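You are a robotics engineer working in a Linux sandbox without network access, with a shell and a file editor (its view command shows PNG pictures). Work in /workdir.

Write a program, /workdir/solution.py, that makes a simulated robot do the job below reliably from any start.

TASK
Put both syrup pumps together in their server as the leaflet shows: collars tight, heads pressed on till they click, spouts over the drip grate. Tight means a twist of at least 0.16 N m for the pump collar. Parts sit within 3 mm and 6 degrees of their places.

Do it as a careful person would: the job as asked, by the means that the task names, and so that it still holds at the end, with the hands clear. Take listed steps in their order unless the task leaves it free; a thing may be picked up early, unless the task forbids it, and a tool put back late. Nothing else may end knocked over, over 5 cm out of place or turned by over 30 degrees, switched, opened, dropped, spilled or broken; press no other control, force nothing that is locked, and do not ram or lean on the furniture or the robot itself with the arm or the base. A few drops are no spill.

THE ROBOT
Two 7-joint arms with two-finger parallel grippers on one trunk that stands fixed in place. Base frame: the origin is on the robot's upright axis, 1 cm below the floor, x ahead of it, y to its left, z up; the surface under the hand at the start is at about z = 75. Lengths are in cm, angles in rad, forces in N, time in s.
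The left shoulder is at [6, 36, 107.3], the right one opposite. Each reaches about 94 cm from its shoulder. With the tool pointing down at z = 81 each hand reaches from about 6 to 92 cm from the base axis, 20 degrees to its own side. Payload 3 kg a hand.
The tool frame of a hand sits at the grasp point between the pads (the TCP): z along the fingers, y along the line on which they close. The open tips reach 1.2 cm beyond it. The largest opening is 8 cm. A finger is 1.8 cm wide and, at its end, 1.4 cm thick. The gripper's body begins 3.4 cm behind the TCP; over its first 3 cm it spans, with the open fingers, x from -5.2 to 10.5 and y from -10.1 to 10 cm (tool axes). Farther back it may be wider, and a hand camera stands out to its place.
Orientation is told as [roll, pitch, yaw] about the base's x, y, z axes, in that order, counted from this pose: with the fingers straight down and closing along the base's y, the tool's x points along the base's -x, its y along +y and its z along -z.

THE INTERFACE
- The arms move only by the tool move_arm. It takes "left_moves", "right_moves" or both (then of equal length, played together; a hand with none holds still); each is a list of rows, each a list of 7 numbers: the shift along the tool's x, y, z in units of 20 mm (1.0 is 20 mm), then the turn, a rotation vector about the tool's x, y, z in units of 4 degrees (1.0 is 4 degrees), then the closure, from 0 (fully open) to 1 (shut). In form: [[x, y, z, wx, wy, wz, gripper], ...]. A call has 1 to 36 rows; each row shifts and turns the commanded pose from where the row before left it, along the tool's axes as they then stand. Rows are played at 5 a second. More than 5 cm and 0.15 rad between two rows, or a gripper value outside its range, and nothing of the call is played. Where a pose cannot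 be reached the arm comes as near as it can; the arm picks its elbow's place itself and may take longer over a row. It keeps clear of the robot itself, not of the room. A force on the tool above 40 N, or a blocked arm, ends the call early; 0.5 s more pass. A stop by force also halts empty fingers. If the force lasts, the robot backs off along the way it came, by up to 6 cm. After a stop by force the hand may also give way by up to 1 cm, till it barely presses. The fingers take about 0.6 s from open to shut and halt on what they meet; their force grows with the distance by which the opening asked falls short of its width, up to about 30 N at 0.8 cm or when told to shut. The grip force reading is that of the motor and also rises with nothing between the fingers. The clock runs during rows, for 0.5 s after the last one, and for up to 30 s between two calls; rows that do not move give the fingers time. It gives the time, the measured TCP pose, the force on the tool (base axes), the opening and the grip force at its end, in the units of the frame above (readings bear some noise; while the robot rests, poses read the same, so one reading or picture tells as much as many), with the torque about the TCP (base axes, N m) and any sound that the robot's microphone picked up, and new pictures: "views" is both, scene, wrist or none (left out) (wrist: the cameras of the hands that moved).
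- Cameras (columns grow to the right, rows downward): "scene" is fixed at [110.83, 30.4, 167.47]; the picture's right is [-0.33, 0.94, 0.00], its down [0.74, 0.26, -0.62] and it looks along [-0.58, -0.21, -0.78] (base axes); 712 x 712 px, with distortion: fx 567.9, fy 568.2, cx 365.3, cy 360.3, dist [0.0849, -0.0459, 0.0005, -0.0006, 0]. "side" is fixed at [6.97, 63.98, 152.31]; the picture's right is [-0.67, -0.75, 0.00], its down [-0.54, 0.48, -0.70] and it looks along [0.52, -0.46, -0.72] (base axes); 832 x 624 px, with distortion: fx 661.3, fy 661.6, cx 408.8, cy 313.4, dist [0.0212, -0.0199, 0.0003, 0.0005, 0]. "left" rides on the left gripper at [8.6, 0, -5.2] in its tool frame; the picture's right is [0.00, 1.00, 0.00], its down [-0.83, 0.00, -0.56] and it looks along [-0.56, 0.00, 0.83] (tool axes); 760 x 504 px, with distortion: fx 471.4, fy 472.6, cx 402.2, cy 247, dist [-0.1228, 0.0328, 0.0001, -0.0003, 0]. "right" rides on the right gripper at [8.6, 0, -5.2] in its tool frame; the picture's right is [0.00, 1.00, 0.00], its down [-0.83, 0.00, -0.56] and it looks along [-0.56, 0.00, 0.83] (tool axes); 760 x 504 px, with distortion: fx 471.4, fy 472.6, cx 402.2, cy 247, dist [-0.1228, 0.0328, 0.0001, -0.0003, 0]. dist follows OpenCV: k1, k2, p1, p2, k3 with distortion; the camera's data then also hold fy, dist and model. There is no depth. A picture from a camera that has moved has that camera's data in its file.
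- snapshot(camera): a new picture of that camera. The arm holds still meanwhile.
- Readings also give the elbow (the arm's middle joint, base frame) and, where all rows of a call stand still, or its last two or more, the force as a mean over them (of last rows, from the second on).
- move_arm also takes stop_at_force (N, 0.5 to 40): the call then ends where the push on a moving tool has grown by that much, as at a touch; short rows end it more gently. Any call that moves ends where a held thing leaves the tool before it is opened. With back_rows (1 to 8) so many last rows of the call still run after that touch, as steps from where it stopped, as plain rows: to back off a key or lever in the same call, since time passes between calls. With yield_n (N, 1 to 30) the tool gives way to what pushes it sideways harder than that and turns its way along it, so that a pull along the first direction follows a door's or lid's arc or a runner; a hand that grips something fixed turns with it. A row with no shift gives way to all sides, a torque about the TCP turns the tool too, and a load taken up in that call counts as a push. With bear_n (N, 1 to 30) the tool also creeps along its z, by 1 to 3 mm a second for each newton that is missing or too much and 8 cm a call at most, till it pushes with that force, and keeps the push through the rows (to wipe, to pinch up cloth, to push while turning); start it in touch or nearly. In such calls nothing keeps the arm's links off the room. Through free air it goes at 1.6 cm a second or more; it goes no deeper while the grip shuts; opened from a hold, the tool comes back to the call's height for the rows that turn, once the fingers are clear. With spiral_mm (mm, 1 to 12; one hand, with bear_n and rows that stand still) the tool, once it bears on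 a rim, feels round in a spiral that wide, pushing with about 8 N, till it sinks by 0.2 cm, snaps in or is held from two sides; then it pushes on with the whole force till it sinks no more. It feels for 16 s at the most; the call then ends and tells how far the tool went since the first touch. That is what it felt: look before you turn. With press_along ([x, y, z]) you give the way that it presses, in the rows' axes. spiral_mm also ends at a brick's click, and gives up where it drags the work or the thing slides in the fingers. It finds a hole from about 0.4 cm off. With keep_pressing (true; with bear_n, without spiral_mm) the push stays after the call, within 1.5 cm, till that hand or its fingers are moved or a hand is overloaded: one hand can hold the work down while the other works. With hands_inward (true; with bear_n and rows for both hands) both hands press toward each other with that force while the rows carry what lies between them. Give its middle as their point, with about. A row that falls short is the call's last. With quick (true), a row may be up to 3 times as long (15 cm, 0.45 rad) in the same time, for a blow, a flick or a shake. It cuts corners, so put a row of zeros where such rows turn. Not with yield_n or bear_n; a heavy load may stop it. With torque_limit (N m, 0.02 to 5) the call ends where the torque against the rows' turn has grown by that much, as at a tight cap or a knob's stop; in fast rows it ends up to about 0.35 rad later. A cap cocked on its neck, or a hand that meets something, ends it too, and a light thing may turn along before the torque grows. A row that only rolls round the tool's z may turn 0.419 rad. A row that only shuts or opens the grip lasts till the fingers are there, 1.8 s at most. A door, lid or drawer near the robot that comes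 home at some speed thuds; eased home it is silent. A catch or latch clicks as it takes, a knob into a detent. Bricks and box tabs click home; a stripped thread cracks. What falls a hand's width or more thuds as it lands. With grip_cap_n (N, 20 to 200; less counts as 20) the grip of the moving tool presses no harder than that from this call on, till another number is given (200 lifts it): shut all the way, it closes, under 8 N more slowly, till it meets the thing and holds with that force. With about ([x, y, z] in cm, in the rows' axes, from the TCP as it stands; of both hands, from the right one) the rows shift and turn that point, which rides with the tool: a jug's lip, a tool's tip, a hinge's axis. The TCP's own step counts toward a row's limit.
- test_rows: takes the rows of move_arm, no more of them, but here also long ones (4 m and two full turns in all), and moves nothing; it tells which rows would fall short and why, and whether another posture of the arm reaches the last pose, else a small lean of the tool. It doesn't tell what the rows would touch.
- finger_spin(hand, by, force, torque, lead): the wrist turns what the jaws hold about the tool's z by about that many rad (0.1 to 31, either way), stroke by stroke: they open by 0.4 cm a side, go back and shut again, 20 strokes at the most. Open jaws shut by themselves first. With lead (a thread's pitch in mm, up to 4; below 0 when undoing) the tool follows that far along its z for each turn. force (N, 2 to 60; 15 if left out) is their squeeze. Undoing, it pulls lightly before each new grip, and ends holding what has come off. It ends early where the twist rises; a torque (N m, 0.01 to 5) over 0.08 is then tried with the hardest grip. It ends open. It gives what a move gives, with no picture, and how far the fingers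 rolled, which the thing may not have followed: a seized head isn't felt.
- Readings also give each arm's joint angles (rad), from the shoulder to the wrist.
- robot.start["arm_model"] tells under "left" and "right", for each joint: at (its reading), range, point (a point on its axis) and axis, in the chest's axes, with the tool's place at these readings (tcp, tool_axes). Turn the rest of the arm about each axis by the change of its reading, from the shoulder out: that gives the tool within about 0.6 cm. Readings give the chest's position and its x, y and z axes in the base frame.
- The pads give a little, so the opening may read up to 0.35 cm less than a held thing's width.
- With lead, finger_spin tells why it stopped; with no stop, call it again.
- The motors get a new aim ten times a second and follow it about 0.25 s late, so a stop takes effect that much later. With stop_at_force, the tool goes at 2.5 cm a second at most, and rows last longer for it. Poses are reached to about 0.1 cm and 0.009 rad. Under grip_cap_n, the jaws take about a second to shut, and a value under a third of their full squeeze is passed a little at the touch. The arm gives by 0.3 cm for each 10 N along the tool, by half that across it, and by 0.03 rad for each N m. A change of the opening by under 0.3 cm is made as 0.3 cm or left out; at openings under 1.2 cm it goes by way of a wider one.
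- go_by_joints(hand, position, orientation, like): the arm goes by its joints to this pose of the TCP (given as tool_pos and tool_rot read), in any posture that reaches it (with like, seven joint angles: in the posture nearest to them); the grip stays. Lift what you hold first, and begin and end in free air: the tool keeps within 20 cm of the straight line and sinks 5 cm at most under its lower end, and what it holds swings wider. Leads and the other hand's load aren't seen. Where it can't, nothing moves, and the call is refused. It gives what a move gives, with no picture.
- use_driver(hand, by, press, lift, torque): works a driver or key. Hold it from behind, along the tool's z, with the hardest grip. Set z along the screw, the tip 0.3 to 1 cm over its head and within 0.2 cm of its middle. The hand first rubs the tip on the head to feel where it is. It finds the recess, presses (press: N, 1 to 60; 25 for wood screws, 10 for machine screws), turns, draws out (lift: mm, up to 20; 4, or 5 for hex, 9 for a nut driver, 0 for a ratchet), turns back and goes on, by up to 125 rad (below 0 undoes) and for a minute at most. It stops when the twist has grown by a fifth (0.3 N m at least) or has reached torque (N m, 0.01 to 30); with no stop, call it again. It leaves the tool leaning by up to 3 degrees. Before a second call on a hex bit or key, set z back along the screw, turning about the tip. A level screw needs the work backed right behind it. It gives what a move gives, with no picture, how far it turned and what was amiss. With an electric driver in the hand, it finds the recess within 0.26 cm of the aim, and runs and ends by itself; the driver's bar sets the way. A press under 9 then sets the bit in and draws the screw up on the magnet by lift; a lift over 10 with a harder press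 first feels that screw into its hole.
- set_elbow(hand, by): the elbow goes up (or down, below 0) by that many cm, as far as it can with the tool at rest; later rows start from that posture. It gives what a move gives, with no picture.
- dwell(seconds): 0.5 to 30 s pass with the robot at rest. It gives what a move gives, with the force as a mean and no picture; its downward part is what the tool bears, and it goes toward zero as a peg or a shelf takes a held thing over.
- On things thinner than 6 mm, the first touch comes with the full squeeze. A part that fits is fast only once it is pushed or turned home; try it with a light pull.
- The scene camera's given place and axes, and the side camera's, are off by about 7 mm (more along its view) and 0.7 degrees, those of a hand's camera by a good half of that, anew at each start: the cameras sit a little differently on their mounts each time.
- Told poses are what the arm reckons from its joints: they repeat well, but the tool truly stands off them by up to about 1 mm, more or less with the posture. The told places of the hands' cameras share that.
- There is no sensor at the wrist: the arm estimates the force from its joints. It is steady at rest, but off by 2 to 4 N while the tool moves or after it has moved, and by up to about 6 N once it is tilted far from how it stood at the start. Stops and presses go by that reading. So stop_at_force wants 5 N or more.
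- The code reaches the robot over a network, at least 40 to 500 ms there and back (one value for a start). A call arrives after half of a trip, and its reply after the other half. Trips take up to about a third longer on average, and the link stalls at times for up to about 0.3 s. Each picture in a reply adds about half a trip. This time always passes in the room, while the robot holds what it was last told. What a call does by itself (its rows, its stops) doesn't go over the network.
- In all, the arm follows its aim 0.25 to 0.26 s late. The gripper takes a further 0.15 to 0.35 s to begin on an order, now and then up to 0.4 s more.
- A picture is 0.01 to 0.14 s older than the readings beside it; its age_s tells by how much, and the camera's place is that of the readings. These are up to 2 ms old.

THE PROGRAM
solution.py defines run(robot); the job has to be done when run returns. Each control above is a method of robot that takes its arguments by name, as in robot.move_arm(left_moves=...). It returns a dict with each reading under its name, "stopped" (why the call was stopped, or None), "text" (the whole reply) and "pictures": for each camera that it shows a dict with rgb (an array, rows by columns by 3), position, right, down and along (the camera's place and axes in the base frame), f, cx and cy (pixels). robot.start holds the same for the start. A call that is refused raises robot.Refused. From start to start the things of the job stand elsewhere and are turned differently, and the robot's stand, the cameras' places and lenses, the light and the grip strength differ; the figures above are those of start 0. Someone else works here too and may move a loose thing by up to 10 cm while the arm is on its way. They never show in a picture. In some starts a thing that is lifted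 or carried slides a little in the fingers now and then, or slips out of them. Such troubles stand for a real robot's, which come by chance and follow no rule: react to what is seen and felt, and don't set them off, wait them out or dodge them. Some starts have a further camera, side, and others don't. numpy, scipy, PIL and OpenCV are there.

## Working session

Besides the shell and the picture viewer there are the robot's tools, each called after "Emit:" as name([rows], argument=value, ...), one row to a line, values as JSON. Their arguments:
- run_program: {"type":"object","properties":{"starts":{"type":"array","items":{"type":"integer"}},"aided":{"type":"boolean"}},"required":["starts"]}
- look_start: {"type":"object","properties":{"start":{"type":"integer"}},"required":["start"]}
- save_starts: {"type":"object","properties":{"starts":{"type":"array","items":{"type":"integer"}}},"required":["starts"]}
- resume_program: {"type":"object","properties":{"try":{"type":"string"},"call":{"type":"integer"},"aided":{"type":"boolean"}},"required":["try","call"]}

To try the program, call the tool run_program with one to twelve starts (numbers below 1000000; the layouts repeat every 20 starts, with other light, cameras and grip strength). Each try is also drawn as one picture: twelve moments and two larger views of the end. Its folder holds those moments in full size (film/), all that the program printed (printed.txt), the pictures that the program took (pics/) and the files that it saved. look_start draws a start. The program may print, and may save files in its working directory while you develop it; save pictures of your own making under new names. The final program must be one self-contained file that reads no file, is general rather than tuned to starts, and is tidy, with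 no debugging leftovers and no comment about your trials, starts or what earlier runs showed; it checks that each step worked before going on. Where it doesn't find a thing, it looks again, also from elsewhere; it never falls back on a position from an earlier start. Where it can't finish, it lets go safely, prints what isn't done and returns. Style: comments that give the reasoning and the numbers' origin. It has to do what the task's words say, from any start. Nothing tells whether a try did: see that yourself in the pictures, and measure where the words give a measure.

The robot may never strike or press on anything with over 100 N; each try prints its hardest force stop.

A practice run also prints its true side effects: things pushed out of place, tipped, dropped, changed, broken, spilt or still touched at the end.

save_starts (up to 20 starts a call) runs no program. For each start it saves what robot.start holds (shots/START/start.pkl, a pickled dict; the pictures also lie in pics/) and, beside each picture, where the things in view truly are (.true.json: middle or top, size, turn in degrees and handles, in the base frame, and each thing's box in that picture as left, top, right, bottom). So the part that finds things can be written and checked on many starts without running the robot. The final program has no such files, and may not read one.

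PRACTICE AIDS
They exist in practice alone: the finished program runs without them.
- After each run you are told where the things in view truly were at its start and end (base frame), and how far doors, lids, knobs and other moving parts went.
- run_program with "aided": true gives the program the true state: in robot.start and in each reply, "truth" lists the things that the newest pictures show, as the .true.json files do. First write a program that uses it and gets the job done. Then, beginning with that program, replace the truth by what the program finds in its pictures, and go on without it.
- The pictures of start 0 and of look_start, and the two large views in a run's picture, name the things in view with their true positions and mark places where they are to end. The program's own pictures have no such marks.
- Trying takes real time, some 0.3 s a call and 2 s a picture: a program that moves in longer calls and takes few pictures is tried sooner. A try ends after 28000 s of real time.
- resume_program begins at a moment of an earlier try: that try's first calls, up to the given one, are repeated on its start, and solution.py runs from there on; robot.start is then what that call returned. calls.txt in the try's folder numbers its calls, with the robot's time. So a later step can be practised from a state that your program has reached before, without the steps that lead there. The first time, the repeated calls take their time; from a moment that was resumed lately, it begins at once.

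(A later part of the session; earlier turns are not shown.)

```bash
cd /workdir && cat src/d_space.py src/e_arm.py src/f_bench.py
```

```text
# ---------------------------------------------------------------- free space

class HeightMap:
    """The tops of the known things. What lies above it can also be reached from straight above."""

    CELL = 0.2
    CORNER = np.array([-10.0, -100.0])
    CELLS = (700, 1000)

    def __init__(self, things, table, ceiling=None):
        self.table = table
        self.tops = np.full(self.CELLS, ceiling or -np.inf, np.float32)
        self.grown = {}
        for thing in things:
            outline = apply(thing.pose, lattice(*thing.bounds.T).reshape(-1, 3))
            (i0, j0), (i1, j1) = self.cell(outline.min(0)), self.cell(outline.max(0))
            cells = lattice(np.arange(i0, i1 + 1), np.arange(j0, j1 + 1)).reshape(-1, 2)
            sky = np.c_[self.CORNER + cells * self.CELL, np.full(len(cells), 200.0)]
            depth = cast([thing], sky, np.tile(-Z, (len(cells), 1)))[0]
            self.tops[tuple(cells.T)] = np.maximum(self.tops[tuple(cells.T)], 200 - depth)

    def cell(self, points):
        index = np.rint((points[..., :2] - self.CORNER) / self.CELL).astype(int)
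        return tuple(np.clip(index[..., k], 0, self.CELLS[k] - 1) for k in (0, 1))

    def height(self, points, margin=0.0):
        """The highest top within `margin` of each point; -inf over the bare table."""
        if margin not in self.grown:
            size = 2 * round(margin / self.CELL) + 1
            disc = cv2.getStructuringElement(cv2.MORPH_ELLIPSE, (size, size))
            self.grown[margin] = cv2.dilate(self.tops, disc)
        return self.grown[margin][self.cell(points)]

    def lift_needed(self, clouds, margin):
        """How far each cloud of points has to rise to keep `margin` from every thing."""
        return (self.height(clouds, margin) + margin - clouds[..., 2]).max(-1)

    def is_clear(self, clouds, margin):
        return self.lift_needed(clouds, margin).max() <= 0

    def clearance(self, clouds, over_table):
        """The room that each cloud has, in steps up to 2.4 cm; -1 where it meets something."""
        room = np.full(len(clouds), -1.0)
        alive = np.flatnonzero(clouds[..., 2].min(-1) > self.table + over_table)
        for margin in (0.0, 0.2, 0.4, 0.8, 1.4, 2.4):
            alive = alive[self.lift_needed(clouds[alive], margin) <= 0]
            room[alive] = margin
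        return room


# ---------------------------------------------------------------------- arms

class Chain:
    """An arm's joints, from the robot's own arm model."""

    def __init__(self, start, hand):
        model = start["arm_model"][hand]
        chest = shift(*start["chest position"])
        chest[:3, :3] = np.transpose(start["chest axes"])
        self.at, self.range = np.array(model["at"]), np.array(model["range"])
        self.points = apply(chest, np.array(model["point"]))
        self.axes = unit(np.array(model["axis"]) @ chest[:3, :3].T)
        tool = shift(*model["tcp"])
        tool[:3, :3] = np.transpose(model["tool_axes"])
        self.tool = chest @ tool
        self.shoulder = self.points[0]
        # The two arms are mirror images: their joints count the other way round.
        self.sense = np.sign(self.axes[0, 2])
        self.barred = []  # postures that the robot would not take

    def forward(self, joints):
        """Tool poses, and each joint's point and axis, for a stack of postures."""
        frame = np.tile(np.eye(4), (len(joints), 1, 1))
        link, points, axes = frame.copy(), [], []
        for point, axis, angle in zip(self.points, self.axes, (joints - self.at).T):
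            points.append(frame[:, :3, :3] @ point + frame[:, :3, 3])
            axes.append(frame[:, :3, :3] @ axis)
            link[:, :3, :3] = Rotation.from_rotvec(np.outer(angle, axis)).as_matrix()
            link[:, :3, 3] = point - link[:, :3, :3] @ point
            frame = frame @ link
        return frame @ self.tool, np.stack(points, 1), np.stack(axes, 1)

    def polar(self, poses):
        """Radius and bearing from the shoulder, height, swing (2) and twist of each pose.

        The twist is counted on the branch that the last joint can take, so that a straight
        line in these figures never winds that joint through its stop.
        """
        offset = poses[:, :3, 3] - self.shoulder
        bearing = np.arctan2(offset[:, 1], offset[:, 0])
        along = poses[:, :3, 2]
        swing = unit(np.cross(-Z, along)) * np.arccos(np.clip(-along[:, 2:], -1, 1))
        heading = Rotation.from_rotvec(-swing).apply(-poses[:, :3, 0])
        centre = bearing - self.sense * self.range[6].mean()
        twist = centre + wrap(np.arctan2(heading[:, 1], heading[:, 0]) - centre)
        return np.c_[norm(offset[:, :2]), bearing, poses[:, 2, 3], swing[:, :2], twist]

    def from_polar(self, figures):
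        radius, bearing, height, swing_x, swing_y, twist = figures.T
        poses = np.tile(np.eye(4), (len(figures), 1, 1))
        poses[:, :3, :3] = (Rotation.from_rotvec(np.c_[swing_x, swing_y, 0 * twist])
                            * Rotation.from_rotvec(np.outer(twist, Z))).as_matrix()
        poses[:, :3, 3] = np.c_[self.shoulder[0] + radius * np.cos(bearing),
                                self.shoulder[1] + radius * np.sin(bearing), height]
        return poses @ FINGERS_DOWN

    def solve(self, poses):
        """Elbow-up postures for the poses, and the angle each keeps from its nearest limit."""
        goal = self.polar(poses)
        joints = np.tile([0, 0.1, 0, 2.0, 0, 1.04, 0], (len(poses), 1))
        joints[:, 0] = self.sense * goal[:, 1]
        joints[:, 6] = self.sense * (goal[:, 1] - goal[:, 5])
        begin = self.polar(self.forward(joints)[0])
        begin[:, 5] = goal[:, 5]
        for share in (0.2, 0.4, 0.6, 0.8, 1, 1, 1, 1):
            aim = self.from_polar(begin + share * (goal - begin))
            tool, points, axes = self.forward(joints)
            # Lengths are taken in units of 30 cm, so that they weigh like angles.
            error = np.c_[(aim - tool)[:, :3, 3] / 30, rotation_vector(aim @ inverse(tool))]
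            rates = np.concatenate([np.cross(axes, tool[:, None, :3, 3] - points) / 30, axes], 2)
            rates[:, 2] = 0  # the upper arm's roll stays at zero: the elbow points up
            normal = rates @ rates.transpose(0, 2, 1) + 1e-3 * np.eye(7)
            joints += np.linalg.solve(normal, rates @ error[..., None])[..., 0].clip(-0.6, 0.6)
        slack = np.minimum(joints - self.range[:, 0], self.range[:, 1] - joints).min(1)
        # The arm is straight at an elbow reading of 0.47, and the wrist at a reading of 0.
        slack = np.minimum(slack, np.minimum(joints[:, 3] - 0.55, joints[:, 5] - 0.05))
        # The robot keeps the wrist 29 cm from the other shoulder's joint (here 10 cm count as
        # 1 rad), and a hand 9 cm from the axis of its own shoulder and 15 cm from the other's.
        slack = np.minimum(slack, (norm(points[:, 5] - self.points[1] * (1, -1, 1)) - 29) / 10)
        hand = apply(poses, hand_skin(6))[..., :2]
        near = [norm(hand - self.shoulder[:2] * (1, mirror)).min(1) < room
                for mirror, room in ((1, 9), (-1, 15))]
        near += [abs(joints - barred).max(1) < 0.3 for barred in self.barred]
        slack = np.where(np.any(near, 0), np.minimum(slack, 0), slack)
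        return joints, np.where(norm(error) < 0.01, slack, -1.0)

    def forearm(self, joints):
        """Points on the underside of wrist joint and forearm, whose plate bulges to one side."""
        _, points, axes = self.forward(joints)
        wrist, back = points[:, 5], unit(points[:, 3] - points[:, 5])
        bulge = axes[:, 5] * self.sense * 7.0
        centres = np.stack([wrist, wrist + bulge, wrist + back * 9, wrist + back * 9 + bulge,
                            wrist + back * 18], 1)
        shell = Ball(np.eye(4), (6.5,) * 3, WHITE).skin(3.3)
        return (centres[:, :, None] + shell[shell[:, 2] <= 0]).reshape(len(joints), -1, 3)


@cache
def hand_skin(step):
    return np.vstack([skin(HAND[:-1], step), skin(HAND[-1:], 2 * step)])


# The force reading is off by up to 4 N in motion, so a touch has to be firmer than that.
TOUCH = 7


class Arm:
    """One arm: its readings, the pose it was last told, its camera and what it holds."""

    def __init__(self, robot, hand, readings):
        self.robot, self.hand, self.readings = robot, hand, readings
        self.side = 1 if hand == "left" else -1
        self.chain = Chain(readings, hand)
        self.camera = Camera(self.picture(), self.pose)
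        self.aim = self.pose
        self.opening = min(self.gap, 8.0)
        self.load = None  # the held part, with its pose in the tool's frame
        self.heard = ""

    def reading(self, name):
        return np.array(self.readings[f"{self.hand}_{name}"], float)

    @property
    def pose(self):
        spin = Rotation.from_euler("xyz", self.reading("tool_rot")).as_rotvec()
        return shift(*self.reading("tool_pos")) @ turn(spin) @ FINGERS_DOWN

    @property
    def gap(self):
        return float(self.reading("finger_gap"))

    def twist_about(self, point):
        """The torque on the tool about the vertical through the point, in N m."""
        lever = (self.pose[:3, 3] - point) / 100
        return (self.reading("ft_torque") + np.cross(lever, self.reading("force")))[2]

    def picture(self):
        return self.robot.snapshot(camera=self.hand)["pictures"][self.hand]

    def view(self):
        # A picture is up to 0.14 s older than its pose, so the arm has to come to rest first.
        self.command(self.robot.dwell, self.aim, seconds=0.6)
        return View(self.picture(), self.camera, self.gap, self.load)

    def spans(self, width):
        """The pads give, so the opening reads up to 0.35 cm less than a held part's width."""
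        return -0.45 < self.gap - width < 0.3

    @property
    def has_lost_load(self):
        return self.load and not self.spans(width_of(self.load.kind, self.load.pose))

    def command(self, control, aim, **arguments):
        """Makes one call that should end at the aim; returns why it didn't, or None."""
        try:
            reply = control(**arguments)
        except self.robot.Refused as refusal:
            return f"the robot refused ({refusal})"
        self.readings.update(reply)
        self.heard += str(reply.get("heard") or "")
        # Under its largest loads the arm gives by 1 cm and 0.03 rad.
        short = norm((aim - self.pose)[:3, 3]) > 1.2 or angle_between(aim, self.pose) > 0.04
        trouble = reply["stopped"] or ("the arm fell short" if short else None)
        self.aim = self.pose if trouble else aim
        if self.has_lost_load:
            raise Failed(f"the {self.load.kind} is no longer between the fingers")
        return trouble

    def play(self, poses, **options):
        """Runs through the poses; returns why the arm stopped early, or None."""
        for first in range(0, len(poses), 36):
            chunk = poses[first:first + 36]
            steps = inverse(np.array([self.aim, *chunk[:-1]])) @ np.array(chunk)
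            rows = np.c_[steps[:, :3, 3] / 2, np.degrees(rotation_vector(steps)) / 4,
                         np.full(len(steps), 1 - self.opening / 8)]
            options[f"{self.hand}_moves"] = rows.tolist()
            if trouble := self.command(self.robot.move_arm, chunk[-1], **options):
                return trouble
        return None

    def follow(self, poses):
        """Runs through poses in free air. A posture that the arm misses is not planned again."""
        if trouble := self.play(poses):
            self.chain.barred.append(self.chain.solve(poses[-1][None])[0][0])
            raise Stuck(trouble)

    def move(self, goal, step=3.0):
        self.aim = self.pose
        self.follow(straight(self.aim, goal, step))

    def feel(self, goal, step=0.2, force=TOUCH):
        """Goes toward the goal until it meets something; returns the way that is left.

        The stop acts 0.25 s late: at 0.2 cm a row that is 0.25 cm, or 8 N more. The force
        reading can jump by itself, so only a stop that comes again on the spot is a touch.
        """
        onward, left = unit((goal - self.aim)[:3, 3]), np.inf
        while True:
            stopped = self.play(straight(self.aim, goal, step), stop_at_force=force)
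            before, left = left, (goal - self.pose)[:3, 3] @ onward
            if stopped:  # the robot's own aim then stays on the line, however the tool has given way
                self.aim = shift(*-onward * left) @ goal
            if not stopped or left < 0.2 or left > before - 0.3:
                return left

    def bear_down(self, force, **options):
        """Presses straight down for 5 s, then eases off."""
        down = (-self.aim[2, :3]).tolist()
        self.play([self.aim] * 25, bear_n=force, press_along=down, **options)
        if self.reading("force")[2] > TOUCH:
            self.play([self.aim] * 5, bear_n=4, press_along=down)
        self.aim = self.pose

    def set_opening(self, opening, **options):
        self.opening = opening
        self.play([self.aim] * 2, **options)

    def let_go(self):
        self.load = None
        self.set_opening(min(self.gap + SPARE_OPENING, 8.0))

    def body(self, poses):
        """Coarse points on hand, fingers and load."""
        points = [hand_skin(1.8), skin(fingers(max(self.gap, self.opening)), 0.9)]
        if self.load:
            points.append(apply(self.load.pose, skin(self.load.solids, 1.8)))
        return apply(poses, np.vstack(points))

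    def plan_swing(self, goal, space):
        """The lowest clear way by the joints from above here to above the goal:
        the lift at the start and the postures at both ends."""
        lifts = np.arange(0.0, 40, 2)
        ends = []
        for pose, least in ((self.aim, -0.1), (goal, 0)):
            poses = np.array([raised(pose, lift) for lift in lifts])
            joints, slack = self.chain.solve(poses)
            usable = (slack > least) & (space.lift_needed(self.body(poses), 2.4) <= 0)
            ends.append(list(zip(lifts[usable], joints[usable])))
        for (lift, first), (_, last) in sorted(itertools.product(*ends),
                                               key=lambda pair: pair[0][0] + pair[1][0]):
            joints = np.linspace(first, last, 3 + int(abs(last - first).max() / 0.05))
            if (space.is_clear(self.body(self.chain.forward(joints)[0]), 2.0)
                    and space.is_clear(self.chain.forearm(joints), 0.4)):
                return lift, first, last
        raise Failed("the arm finds no clear way")

    def swing(self, first, last):
        """From one posture to the next. Near the other arm go_by_joints refuses ways that rows
        can still take."""
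        count = 2 + int(abs(last - first).max() / 0.03)
        poses = self.chain.forward(np.linspace(first, last, count))[0]
        angles = Rotation.from_matrix((poses[-1] @ FINGERS_DOWN)[:3, :3]).as_euler("xyz")
        if self.command(self.robot.go_by_joints, poses[-1], hand=self.hand, like=last.tolist(),
                        position=poses[-1, :3, 3].tolist(), orientation=angles.tolist()):
            nearest = norm((poses - self.aim).reshape(count, -1)).argmin()
            self.follow(straight(self.aim, poses[nearest], 3) + [*poses[nearest:]])

    def travel(self, goal, space):
        """Straight up, across and straight down. The way across goes by the joints, because
        over long rows the elbow drifts into postures that run into the joints' limits."""
        lift, first, last = self.plan_swing(goal, space)
        if lift:
            self.move(raised(self.aim, lift))
        # Steps of 1 rad at most keep the tool within the 20 cm that go_by_joints allows.
        postures = np.linspace(first, last, 2 + int(abs(last - first)[:4].max()))
        for pair in itertools.pairwise(postures):
            self.swing(*pair)
        if norm((goal - self.aim)[:3, 3]) > 0.5:
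            self.move(goal)


# ------------------------------------------------------- getting about, looking

def looking(target, distance, yaw, lean, sight=Z):
    """The tool's pose that has the target this far from its camera, along this line of sight."""
    camera = tool_pose((0, 0, 0), yaw, lean) @ CAMERA
    return tool_pose(target - apply(camera, unit(sight) * distance)[0], yaw, lean)


def lean_of(poses):
    return np.arccos(np.clip(-poses[..., 2, 2], -1, 1))


# Camera place, yaw and lean for the left hand; the right hand mirrors them. Together they
# show every spot within reach from at least three sides.
SURVEY = (((58, 60, 116), -1.57, 0), ((56, 38, 122), -1.57, 0.6), ((56, 10, 122), -1.57, 0.6),
          ((30, 8, 118), -1.2, 0.45), ((28, 32, 118), -0.25, 0.15), ((55, 26, 118), 0, 0),
          ((48, 2, 116), 1.3, 0))
YAWS = np.arange(24) * np.pi / 12
# The share of its edges that a thing has to show to count as seen; the bare table gives 0.1.
SEEN = 0.26


class Bench:
    """The robot at its table: moves one arm at a time and keeps the scene up to date."""

    def __init__(self, robot):
        readings = dict(robot.start)
        self.arms = [Arm(robot, hand, readings) for hand in ("left", "right")]
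        self.scene = Scene()
        self.parked = set()
        self.doubted = set()  # things that were not seen where the scene has them
        self.cleared = set()  # and those that were then found just there
        self.slid = np.zeros(3)  # how far the robot has pushed the server in all

    def space(self, *ignored, ceiling=None):
        """The height map of all things but the ignored ones."""
        things = self.scene.without(*ignored, *self.scene.all("floor"))
        return HeightMap(things, self.scene.table, ceiling)

    @property
    def ceiling(self):
        """The height that the hands travel over: that of the tallest part, since any of them
        may have been moved. Until the large things are found it is that of the leaflet."""
        if "leaflet" in self.scene.missing() or not self.scene.all("server"):
            return self.scene.table + 27
        return max(apply(thing.pose, thing.bounds)[:, 2].max()
                   for thing in self.scene.all("server", *PARTS))

    def cross(self, arm, goal):
        try:
            arm.travel(goal, self.space(ceiling=self.ceiling))
        except Stuck:  # it may still get away lower down, over just what stands there
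            arm.travel(goal, self.space())

    def park(self, arm):
        if arm not in self.parked:
            self.cross(arm, tool_pose((22, 72 * arm.side, 112), 0.4 * arm.side))
            self.parked.add(arm)

    def travel(self, arm, goal):
        for other in self.arms:
            if other is not arm:
                self.park(other)
        self.parked.discard(arm)
        self.cross(arm, goal)

    def rate(self, arm, poses, opening, space, hanging=FINGER_TIP):
        """How much room joints, hand and fingers have in each pose, from 0 to 3; -inf where the
        hand, with something `hanging` that far below it, can't come down to it from above."""
        above = poses.copy()
        above[:, 2, 3] = np.maximum(poses[:, 2, 3], self.ceiling + hanging + 5)
        joints, slack = arm.chain.solve(poses)
        for higher in (above, (poses + above) / 2):  # up there no last corrections need room
            slack = np.minimum(slack, arm.chain.solve(higher)[1] + 0.05)
        openings, index = np.unique(opening * np.ones(len(poses)), return_inverse=True)
        jaws = np.array([skin(fingers(gap), 0.45) for gap in openings])
        scores, reached = np.full(len(poses), -np.inf), np.flatnonzero(slack > 0.06)
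        for first in range(0, len(reached), 50):  # few at a time, to spare memory
            some = reached[first:first + 50]
            hand = np.minimum(space.clearance(apply(poses[some], hand_skin(0.9)), 0.6),
                              space.clearance(arm.chain.forearm(joints[some]), 0.6))
            tips = space.clearance(apply(poses[some], jaws[index[some]]), 0.1)
            room = np.minimum([slack[some] / 0.4, hand / 1.4, tips / 0.8], 1).sum(0)
            scores[some] = np.where((hand >= 0.4) & (tips >= 0), room, -np.inf)
        return scores

    def look(self, arm):
        """Takes a picture and makes sure that nothing in it has left its place."""
        view = arm.view()
        self.doubt(*set(self.scene.vanished(view)) - self.cleared)
        return view

    def doubt(self, *things):
        if things:
            self.doubted |= {self.scene.server if thing.fitted else thing for thing in things}
            raise Failed(f"the {things[0].kind} is not seen where it was")

    def face(self, arms, thing, distance, used_eyes=()):
        """Brings a camera to where it sees the thing freely and from a new side; returns the arm."""
        target = thing.middle
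        # A held part hides the picture's middle, but not its upper left.
        sight = np.array([-0.55, -0.2, 1]) if any(arm.load for arm in arms) else Z
        poses = np.array([looking(target, distance + extra, yaw, lean, sight) for extra in (0, 8)
                          for lean in (0, 0.3, 0.6, -0.3) for yaw in YAWS])
        eyes = (poses @ CAMERA)[:, :3, 3]
        points = apply(thing.pose, Search.template(Thing(thing.kind, UPRIGHT))[0][:20])
        sights = (points - eyes[:, None]).reshape(-1, 3)
        depth = cast(self.scene.without(*self.scene.with_contents(thing)),
                     np.repeat(eyes, len(points), 0), unit(sights))[0]
        merit = (4 * (depth > norm(sights)).reshape(len(eyes), -1).mean(1)
                 - 0.5 * lean_of(poses) - 0.02 * norm(eyes - target))
        for eye in used_eyes:
            merit += 3 * np.minimum(norm(unit(eyes - target) - unit(eye - target)), 0.75)
        space, options = self.space(ceiling=self.ceiling), []
        for arm in arms:
            joints, slack = arm.chain.solve(poses)
            usable = (slack > 0.1) & (space.lift_needed(arm.body(poses), 2.4) <= 0)
            usable &= space.lift_needed(arm.chain.forearm(joints), 2.4) <= 0
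            if arm.load:  # should it slip, it is to land on the table
                usable &= self.scene.inside_border(poses[:, :3, 3]) > 3
            way = abs(joints - arm.reading("joint angles")).max(1)
            scores = merit + 3 * np.minimum(slack, 0.3) - 0.2 * way
            options += [(scores[k], arm, poses[k]) for k in np.flatnonzero(usable)]
        if not options:
            raise Failed(f"no camera can be brought to the {thing.kind}")
        _, arm, pose = max(options, key=lambda option: option[0])
        self.travel(arm, pose)
        return arm

    def look_around(self, arms, thing, distance, count):
        views = []
        for _ in range(count):
            arms = [self.face(arms, thing, distance, [view.eye for view in views])]
            views.append(arms[0].view())
        return views

    def survey(self, offset=0):
        """Pictures of the whole table, from places moved by the offset."""
        views = []
        for arm in self.arms:
            for eye, yaw, lean in SURVEY:
                eye = (eye + offset * np.array([1, -1, -0.5])) * (1, arm.side, 1)
                self.travel(arm, looking(eye, 0, (yaw + offset / 20) * arm.side, lean))
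                views.append(arm.view())
        return views

    def find_everything(self):
        views = self.survey()
        self.scene.calibrate(views)
        for offset in (4, -4):
            if set(self.scene.missing()) & {"server", *PARTS}:
                self.scene.find_missing(self.survey(offset))
        for kind in set(self.scene.missing()) & {"server", *PARTS}:
            raise Failed(f"a {kind} is nowhere to be seen")
```

```bash
cd /workdir && cat src/g_handling.py
```

```text
# ------------------------------------------------------------------- handling

@dataclass
class Part:
    """How a kind of part is handled. Heights are those of its underside over the table."""
    width: float  # between the pads
    tips: float  # from its underside up to the fingertips
    hover: float  # where it is lined up, about 1 cm over the first thing it will meet
    release: float  # where it is let go
    short: float  # how far short of that it may stop and still be safe to let go
    seat: float  # where it ends


BORE_BOTTOM, NECK_TOP, STEM_TOP = 3.75, 13.35, 18.55
PARTS = {
    "grate": Part(5.6, 0.4, 4.0, 1.45, 0.9, RECESS_FLOOR),
    # It is held by its neck and hangs by its lid on the server's top.
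    "barrel": Part(3.4, 10.1, SERVER_TOP + 1.2, 1.75, 0.35, 1.75),
    # Ball and spring are let go with the fingertips 1 cm over the neck and slide down the bore.
    "ball": Part(1.6, 0.2, NECK_TOP + 1.2, NECK_TOP + 0.6, 0.4, 3.0),
    "spring": Part(2.24, 2.7, NECK_TOP + 0.9, NECK_TOP - 1.6, 0.8, 5.2),
    "plunger": Part(1.4, 6.6, NECK_TOP + 0.9, 9.75, 2.8, 9.75),
    # The collar is let go on the stem just before the stem's top would meet the palm.
    "collar": Part(4.6, 0.4, STEM_TOP + 0.9, 14.0, 2.0, 11.7),
    "head": Part(3.4, 0.6, STEM_TOP + 0.9, 17.1, 0.8, 17.1),
}
# The fingers open this much wider than a part: four times the cameras' error on each side.
SPARE_OPENING = 1.3
# Flat pads fix a part only across themselves. It may sit about as it was taken, have slid along
# them, or have tilted too: the reach and the freedom of the fit for each case, where y is the
# line on which the jaws close, and z the part's axis.
IN_THE_HAND = ((0.3, (0.05, 0.1, 0.05, 0, 0, 0.1)), (1.2, (0.5, 0.1, 0.5, 0, 0, 0.1)),
               (1.2, (0.5, 0.1, 0.5, 0, 0.1, 0.1)))
# These have the same outline either way up, and for the spring either way will do.
END_FOR_END = {kind: lying(kind, np.pi) for kind in ("spring", "collar")}
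LEANS = (0, 0.2, -0.2, 0.4, -0.4, 0.6, -0.6, 0.8, -0.8)
# A grip this far off a part's axis takes it lying down with the camera still clear of the table.
STEEPEST = 1.15
# An upturned collar is first laid on its side. Held like this, about its middle, that quarter turn
# keeps the hand's back 0.6 cm over the table at its start, and the camera at its end.
TIPPING_GRIP = tool_pose((0.5, 0, 1.25), 0, 0.95)
# Where and which way the server is pushed so that it slides straight: in line with its weight,
# at the tray's front or just under the top of the other three walls.
SERVER_FACES = (((0, -9.7, 0.4), Y), ((0, 9.7, 9.7), -Y), ((-11.8, 2, 9.7), X), ((11.8, 2, 9.7), -X))


@cache
def grips(kind):
    """The tool's poses in the frame of the upright part."""
    spots = {"grate": [(x, yaw) for x in (-8, 0, 8) for yaw in (0, np.pi)],
             # The spout has to pass between the fingers.
             "head": [(0, yaw) for yaw in YAWS if abs(np.sin(yaw)) > 0.8],
             }.get(kind, [(0, yaw) for yaw in YAWS])
    return np.array([tool_pose((x, 0, PARTS[kind].tips + tip_depth(lean)), yaw, lean)
                     for lean in (*LEANS, STEEPEST) for x, yaw in spots])


def tip_depth(lean):
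    """How far the lowest corner of a 1.8 cm wide fingertip lies under the tool's point."""
    return FINGER_TIP * np.cos(lean) + 0.9 * abs(np.sin(lean))


def width_of(kind, holds):
    """The width between the pads, for poses of the part in the tool's frame."""
    length = Thing(kind, UPRIGHT).bounds[1, 2]
    return np.where(abs(holds[..., 1, 2]) > 0.7, length, PARTS[kind].width)


def is_level(poses):
    """Whether the jaws close level and the hand comes from above, as it has to near the table."""
    return (abs(poses[..., 2, 1]) < 0.05) & (lean_of(poses) < 1)


def off_ground(poses, ground):
    """The tool's poses, raised where the fingertips would come within 2 mm of the ground."""
    poses = poses.copy()
    poses[..., 2, 3] = np.maximum(poses[..., 2, 3], ground + 0.2 + tip_depth(lean_of(poses)))
    return poses


def pushing(point, way, depth):
    """The tool's poses in which shut fingers, going this way with their tips at the point's height,
    meet a thing there that reaches `depth` up along them."""
    poses, onward = [], unit(way)
    for yaw, lean in itertools.product(YAWS, LEANS):
        pose = tool_pose(Z * tip_depth(lean), yaw, lean)
        tips = apply(pose, skin(fingers(0)[::2], 0.2))
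        tips = tips[tips[:, 2] < depth] * (1, 1, 0)
        foremost = tips[tips @ onward > (tips @ onward).max() - 0.05].mean(0)
        poses.append(shift(*point - foremost) @ pose)
    return np.array(poses)


def spun(pose, kind):
    """The pose in all the turns about its own axis in which the part looks the same."""
    period = RESTS[kind][0][1] or YAWS[1]
    return np.array([pose @ turn(Z * yaw) for yaw in np.arange(0, 2 * np.pi - 1e-6, period)])


class Handling(Bench):
    """Picking parts up, lining them up and putting them down."""

    def loose(self, *kinds):
        return [part for part in self.scene.all(*kinds or PARTS) if not part.fitted]

    def pick_poses(self, part):
        """The tool's poses that take the part as it rests, with level jaws clear of the ground."""
        poses = part.pose @ grips(part.kind)
        if part.kind in END_FOR_END:
            poses = np.vstack([poses, part.pose @ END_FOR_END[part.kind] @ grips(part.kind)])
        if part.kind == "collar" and part.pose[2, 2] < -0.9:
            poses = np.vstack([poses, spun(shift(*part.middle), "collar") @ TIPPING_GRIP])
        if part.lies:
            # Good only for laying it somewhere else: across its middle, and a spring also
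            # across an end or by its two ends.
            axis = part.pose[:3, 2]
            ways = [(0, 0)] + [(1.2, 0), (-1.2, 0), (0, np.pi / 2)] * (part.kind == "spring")
            poses = np.vstack([poses, [
                tool_pose(part.middle + axis * along, np.arctan2(*axis[1::-1]) + yaw + back, lean)
                for (along, yaw), back, lean in itertools.product(ways, (0, np.pi), LEANS)]])
        poses = off_ground(poses[is_level(poses)], self.scene.ground(part.middle))
        itself = HeightMap([part], self.scene.table)
        return poses[itself.lift_needed(apply(poses, hand_skin(0.9)), 0.8) <= 0]

    @staticmethod
    def holds_for(part, picks):
        """The part's pose in the tool for each pick; a spring's free end is to go down."""
        holds = inverse(picks) @ part.pose
        if part.kind == "spring":
            holds[holds[:, 2, 2] > 0] @= END_FOR_END["spring"]
        if part.kind == "collar":  # it is round, so it can be tipped about any line of the jaws
            holds = np.array([hold @ turn(Z * np.arctan2(*hold[1, 1::-1])) for hold in holds])
        return holds

    def rate_grips(self, arm, kind, poses, holds, space):
        opening, hanging = width_of(kind, holds) + SPARE_OPENING, PARTS[kind].tips + FINGER_TIP
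        return self.rate(arm, poses, opening, space, hanging) - lean_of(poses)

    def rate_places(self, arm, kind, holds, targets, space):
        """The rating of the tool's pose for each hold (rows) and target (columns)."""
        poses = (targets[None] @ inverse(holds)[:, None]).reshape(-1, 4, 4)
        _, first, back = np.unique((poses + 1e-4).round(2).reshape(-1, 16) + 0.0, axis=0,
                                   return_index=True, return_inverse=True)
        scores = self.rate_grips(arm, kind, poses[first], holds[first // len(targets)], space)[back]
        # A part is left out of one arm's reach, or upturned, only where nothing else will do.
        remote, upturned = self.overreach(targets[:, :3, 3]).max(0) > 8, targets[:, 2, 2] < -0.9
        scores = scores.reshape(len(holds), len(targets)) - 3 * remote - 9 * upturned
        if kind == "grate":  # its end sticks out past the server, where a loose part may stand
            plate = apply(targets, skin(SHAPES[kind], 0.9) * (1, 1, 0))
            plate[..., 2] = self.scene.table + PEG_TOP + 0.1
            scores[:, space.lift_needed(plate, 0) > 0] = -np.inf
        return scores

    def plan(self, parts, targets, *ignored):
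        """The best part, arm and grip to bring one of the parts to one of the targets, or None."""
        best, plan = -np.inf, None
        for part in parts:
            kind, space, picks = part.kind, self.space(part, *ignored), self.pick_poses(part)
            for arm in self.arms if len(picks) and len(targets) else ():
                scores = self.rate_grips(arm, kind, picks, self.holds_for(part, picks), space)
                able = np.flatnonzero(np.isfinite(scores))
                if len(able) == 0:
                    continue
                holds = self.holds_for(part, picks[able])
                scores = scores[able] + self.rate_places(arm, kind, holds, targets, space).max(1)
                if kind == "head":  # a spout that points to the camera can be measured in the hand
                    scores -= 0.5 * holds[:, 0, 1]
                scores -= 0.1 * (arm in self.parked)
                if scores.max() > best:
                    best, plan = scores.max(), (part, arm, picks[able[scores.argmax()]])
        return plan

    def check_way_up(self, part, views):
        """Only the size of the opening tells a collar's two ends apart, and only from close by."""
        pose, support = part.pose, self.scene.support([part], views)
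        part.pose = pose @ END_FOR_END[part.kind]
        if self.scene.support([part], views) > support:
            raise Failed(f"the {part.kind} lies the other way up")
        part.pose = pose

    def pick(self, part, arm, pose):
        """Looks at the part from the side and from just above the grip, then takes it."""
        width = float(width_of(part.kind, inverse(pose) @ part.pose))
        opening = width + SPARE_OPENING
        self.face([arm], part, 26 + part.radius, [(raised(pose, 6) @ CAMERA)[:3, 3]])
        arm.set_opening(opening)
        views, planned = [], pose
        for _ in range(2):
            if views:
                self.travel(arm, raised(pose, 6))
            views.append(self.look(arm))
            before = part.pose
            self.scene.refine(part, views)
            if self.scene.support([part], views[-1:]) < SEEN / (2 if part.kind in FAINT else 1):
                self.doubt(part)
            pose = part.pose @ inverse(before) @ pose
        if part.kind == "collar":
            self.check_way_up(part, views)
        if norm((pose - planned)[:3, 3]) > 0.3 and np.isinf(
                self.rate(arm, pose[None], opening, self.space(part))[0]):
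            raise Failed(f"seen from close by, the grip on the {part.kind} has too little room")
        arm.move(raised(pose, 4))
        if arm.feel(pose, 0.5) > 0.5:
            raise Failed(f"the hand met something on its way to the {part.kind}")
        arm.set_opening(0, grip_cap_n=200)
        if not arm.spans(width):
            self.doubt(part)
        self.scene.things.remove(part)
        hold = self.holds_for(part, arm.pose[None])[0]
        # The jaws have drawn it to their middle.
        arm.load = Thing(part.kind, shift(y=-hold[1, 3]) @ hold)

    def overreach(self, points):
        """For each arm, how far the points lie beyond what it reaches with ease."""
        return np.maximum([norm((points - arm.chain.shoulder)[:, :2]) - 74 for arm in self.arms], 0)

    def free_spots(self, kind):
        """Poses on the bare table, away from other things: at four spots that both arms reach,
        and at the two roomiest that either does."""
        spots = lattice(np.arange(30.0, 80, 4), np.arange(-40.0, 44, 4), [self.scene.table])
        spots = spots.reshape(-1, 3)
        edges = np.vstack([apply(thing.pose, skin(thing.solids, 2))[:, :2]
                           for thing in self.scene.things if thing.kind != "floor"])
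        room = np.minimum(norm(spots[:, None, :2] - edges).min(1), self.scene.inside_border(spots))
        # Round the server the hands need more room than elsewhere.
        room = np.minimum(room, norm(spots - self.scene.server.position) / 2 - 2)
        rests = np.array([turn(Z * yaw) @ shift(*-Thing(kind, rest).middle[:2]) @ rest
                          for rest, _ in RESTS[kind] for yaw in YAWS])
        space, body, chosen = self.space(), skin(SHAPES[kind], 0.9), {}
        for count, merit in ((4, np.minimum(room, 13) - self.overreach(spots).max(0)),
                             (6, room - self.overreach(spots).min(0))):
            for spot in spots[np.argsort(-merit)]:
                if len(chosen) < count and all(norm(spot - other) > 7 for other in chosen):
                    bodies = apply(rests, body) + spot
                    free = (np.isinf(space.height(bodies, 1.4)).all(1)
                            & (self.scene.inside_border(bodies).min(1) > 2))
                    if free.any():
                        chosen[tuple(spot)] = shift(*spot) @ rests[free]
        if not chosen:
            raise Failed(f"the table has no free spot for the {kind}")
        poses = np.vstack(list(chosen.values()))
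        # A lying part may roll a few cm when it is let go.
        laid = poses[(abs(poses[:, 2, 2]) < 0.9) & (self.scene.inside_border(poses[:, :3, 3]) > 11)]
        return np.vstack([poses[abs(poses[:, 2, 2]) > 0.9], laid, laid @ turn(Z * np.pi)])

    def stepping_stones(self, kind, targets):
        """The free spots from which the part can go on to one of the targets, if any are given.
        Standing, it offers every grip; lying, it has to be taken by its top."""
        spots = self.free_spots(kind)
        if targets is None:
            return spots
        space, good = self.space(), spots[:, 2, 2] > 0.9
        picks = off_ground(spots[:, None] @ grips(kind), self.scene.table)
        index, grip = np.nonzero(is_level(picks) & ~good[:, None])
        holds = inverse(grips(kind)[grip])
        for arm in self.arms if len(index) else ():
            scores = (self.rate_grips(arm, kind, picks[index, grip], holds, space)
                      + self.rate_places(arm, kind, holds, targets, space).max(1))
            good[index[np.isfinite(scores)]] = True
        return spots[good]

    def carry(self, arm, targets, height):
        """Brings the held part to this height over the handiest target, and returns that."""
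        scores = self.rate_places(arm, arm.load.kind, arm.load.pose[None], targets, self.space())[0]
        if np.isinf(scores.max()):
            raise Failed(f"the {arm.load.kind} can't be brought to its place in this grip")
        goals = targets @ inverse(arm.load.pose)
        index = np.argmax(scores - 0.05 * angle_between(arm.aim, goals))
        self.travel(arm, raised(goals[index], height))
        return targets[index]

    def measure_load(self, arm, view):
        """Finds how the part sits in the fingers now, since it may have slid."""
        if arm.load.kind in FAINT:
            return  # from so near they show no outline at all, but they have room in the bore
        part, best = view.in_hand.pop(), SEEN
        across, axis, taken = view.tool[:3, 1], part.pose[:3, 2], part.pose
        # Steel that faces up mirrors the hand here, so it may have any colour.
        solids = [type(solid)(solid.frame, solid.half, ANYTHING, solid.side)
                  if solid.cap == STEEL else solid for solid in part.solids]
        for reach, freedom in IN_THE_HAND:
            guess = Thing(part.kind, taken, solids)
            support = self.scene.fit([guess], [view], reach, freedom,
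                                     np.c_[np.cross(across, axis), across, axis])
            # One picture tells depth and tilt poorly, so a bolder guess has to fit clearly better.
            if support > best + 0.08 and norm(guess.position - taken[:3, 3]) < 2:
                best, part.pose = support, guess.pose
        view.in_hand.append(part)
        arm.load.pose = inverse(view.tool) @ part.pose

    def put_down(self, arm, spots=None):
        """Stands the held part on a free spot of the table."""
        kind = arm.load.kind
        spots = self.free_spots(kind) if spots is None else spots
        target = self.carry(arm, spots, 5)
        self.measure_load(arm, arm.view())
        goal = target @ inverse(arm.load.pose)
        arm.move(raised(goal, 1.5))
        arm.feel(raised(goal, -0.2))
        self.scene.things.append(Thing(kind, target))
        arm.let_go()

    def move_aside(self, part, arm, pose, spots):
        self.pick(part, arm, pose)
        self.put_down(arm, spots)

    def plan_slide(self, parts, *ignored):
        """Arm, start and way of a push on the server that frees one of the parts, or None."""
        server, space = self.scene.server, self.space(*ignored)
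        others = self.space(*self.scene.with_contents(server), *ignored)
        outline = apply(server.pose, skin(server.solids, 0.9))
        for length, (point, onward) in itertools.product((4, 2), SERVER_FACES):
            way = server.pose[:3, :3] @ onward * length
            # The task lets a thing end 5 cm out of place.
            if norm(self.slid + way) > 4.5 or np.isfinite(others.height(outline + way, 0.8)).any():
                continue
            self.scene.displace(server, way)
            helps = self.plan(parts, self.free_spots(parts[0].kind), *self.loose())
            later = self.space(*ignored)
            self.scene.displace(server, -way)
            starts = server.pose @ pushing(point - onward, onward, 1.5)
            for arm in self.arms if helps else ():
                scores = (self.rate(arm, starts, 0, space) - lean_of(starts)
                          + self.rate(arm, shift(*way) @ starts, 0, later))
                if np.isfinite(scores.max()):
                    return arm, starts[scores.argmax()], way
        return None

    def slide_server(self, arm, start, way):
        """Pushes the server along the way with shut fingers, which start 1 cm from its wall."""
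        self.travel(arm, raised(start, 5))
        arm.set_opening(0)
        self.look(arm)
        if arm.feel(start, 0.5) > 0.5:
            raise Failed("the hand met something on its way to the server")
        way = way - unit(way) * arm.feel(shift(*way + unit(way)) @ start, force=33)
        self.slid += way
        self.scene.displace(self.scene.server, way)
        self.doubted.add(self.scene.server)
        arm.move(shift(*way) @ start)

    def fetch(self, kind, targets):
        """Returns an arm that holds a part of this kind in a grip that suits the targets."""
        for arm in self.arms:
            if arm.load and arm.load.kind == kind:
                return arm
            if arm.load:
                self.put_down(arm)
        wanted = self.loose(kind)
        if plan := self.with_room(partial(self.plan, wanted, targets), wanted):
            self.pick(*plan)
            return plan[1]
        # No grip serves both ends of the way, so the part has to change hands or grips.
        for onward in (targets, None):
            planner = partial(self.plan, wanted, self.stepping_stones(kind, onward))
            if plan := self.with_room(planner, wanted):
                self.move_aside(*plan, self.stepping_stones(kind, onward))
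                raise Failed(f"the {kind} was put down to be taken anew")
        if plan := self.with_room(partial(self.plan_slide, wanted), wanted):
            self.slide_server(*plan)
            raise Failed(f"the server was pushed away from the {kind}")
        raise Failed(f"no hand can get at the {kind}")

    def out_of_the_way(self, part, planner):
        """The free spots at which the part would leave the planner the room that it needs."""
        spots, pose, good = self.free_spots(part.kind), part.pose, []
        middles = apply(spots, part.bounds).mean(1)[:, :2].round() + 0.0
        _, first, back = np.unique(middles, axis=0, return_index=True, return_inverse=True)
        for spot in spots[first]:
            part.pose = spot
            good.append(bool(planner()))
        part.pose = pose
        return spots[np.array(good)[back]]

    def with_room(self, planner, needed=()):
        """What the planner finds once the loose parts in its way are moved aside, or None if
        that wouldn't help. The planner is called with the things that it may ignore."""
        loose = [part for part in self.loose() if part not in needed]
        if plan := planner():
            return plan
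        if not planner(*loose):
            return None
        for part in sorted(loose, key=lambda part: not part.lies):
            others = [other for other in loose if other is not part]
            if planner(*others):
                loose = others
        while loose:
            part = loose.pop(0)
            spots = self.out_of_the_way(part, partial(planner, *loose))
            if not (plan := self.plan([part], spots)):  # then it is freed for the next attempt
                self.with_room(partial(self.plan, [part], spots), [*needed, part])
                break
            self.move_aside(*plan, spots)
        return planner()

    def seek(self, thing):
        """Finds a doubted thing again: near its old place, else on the whole table."""
        busy = [arm for arm in self.arms if arm.load]
        views = self.look_around(busy or self.arms, thing, 32 + thing.radius, 3)
        # It may have been moved by 10 cm, and a dropped part may roll a little farther.
        before = thing.position
        if self.scene.find_again(thing, views, before[:2], (16, 16)):
            if norm(thing.position - before) < 0.4:
                self.cleared.add(thing)
            return
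        for arm in busy:
            self.put_down(arm)
        if not self.scene.find_again(thing, self.survey()):
            if thing.kind in ("server", *PARTS):
                raise Failed(f"the {thing.kind} is nowhere to be seen")
            self.scene.things.remove(thing)

    def recover(self):
        """After a failure: finds what was lost or moved. Where nothing was, the grip may be at
        fault, so a held part is put down to be taken anew."""
        for arm in self.arms:
            if arm.has_lost_load:
                lost = Thing(arm.load.kind, shift(*arm.pose[:2, 3], self.scene.table))
                self.scene.things.append(lost)
                self.doubted.add(lost)
                arm.load = None
            if arm.load and not self.doubted:
                self.put_down(arm)
            if not arm.load and arm.opening == 0:
                arm.let_go()
        # Large things first, since small ones may stand on them or behind them.
        for thing in sorted(self.doubted, key=lambda thing: -thing.radius):
            self.seek(thing)
            self.doubted.remove(thing)
```

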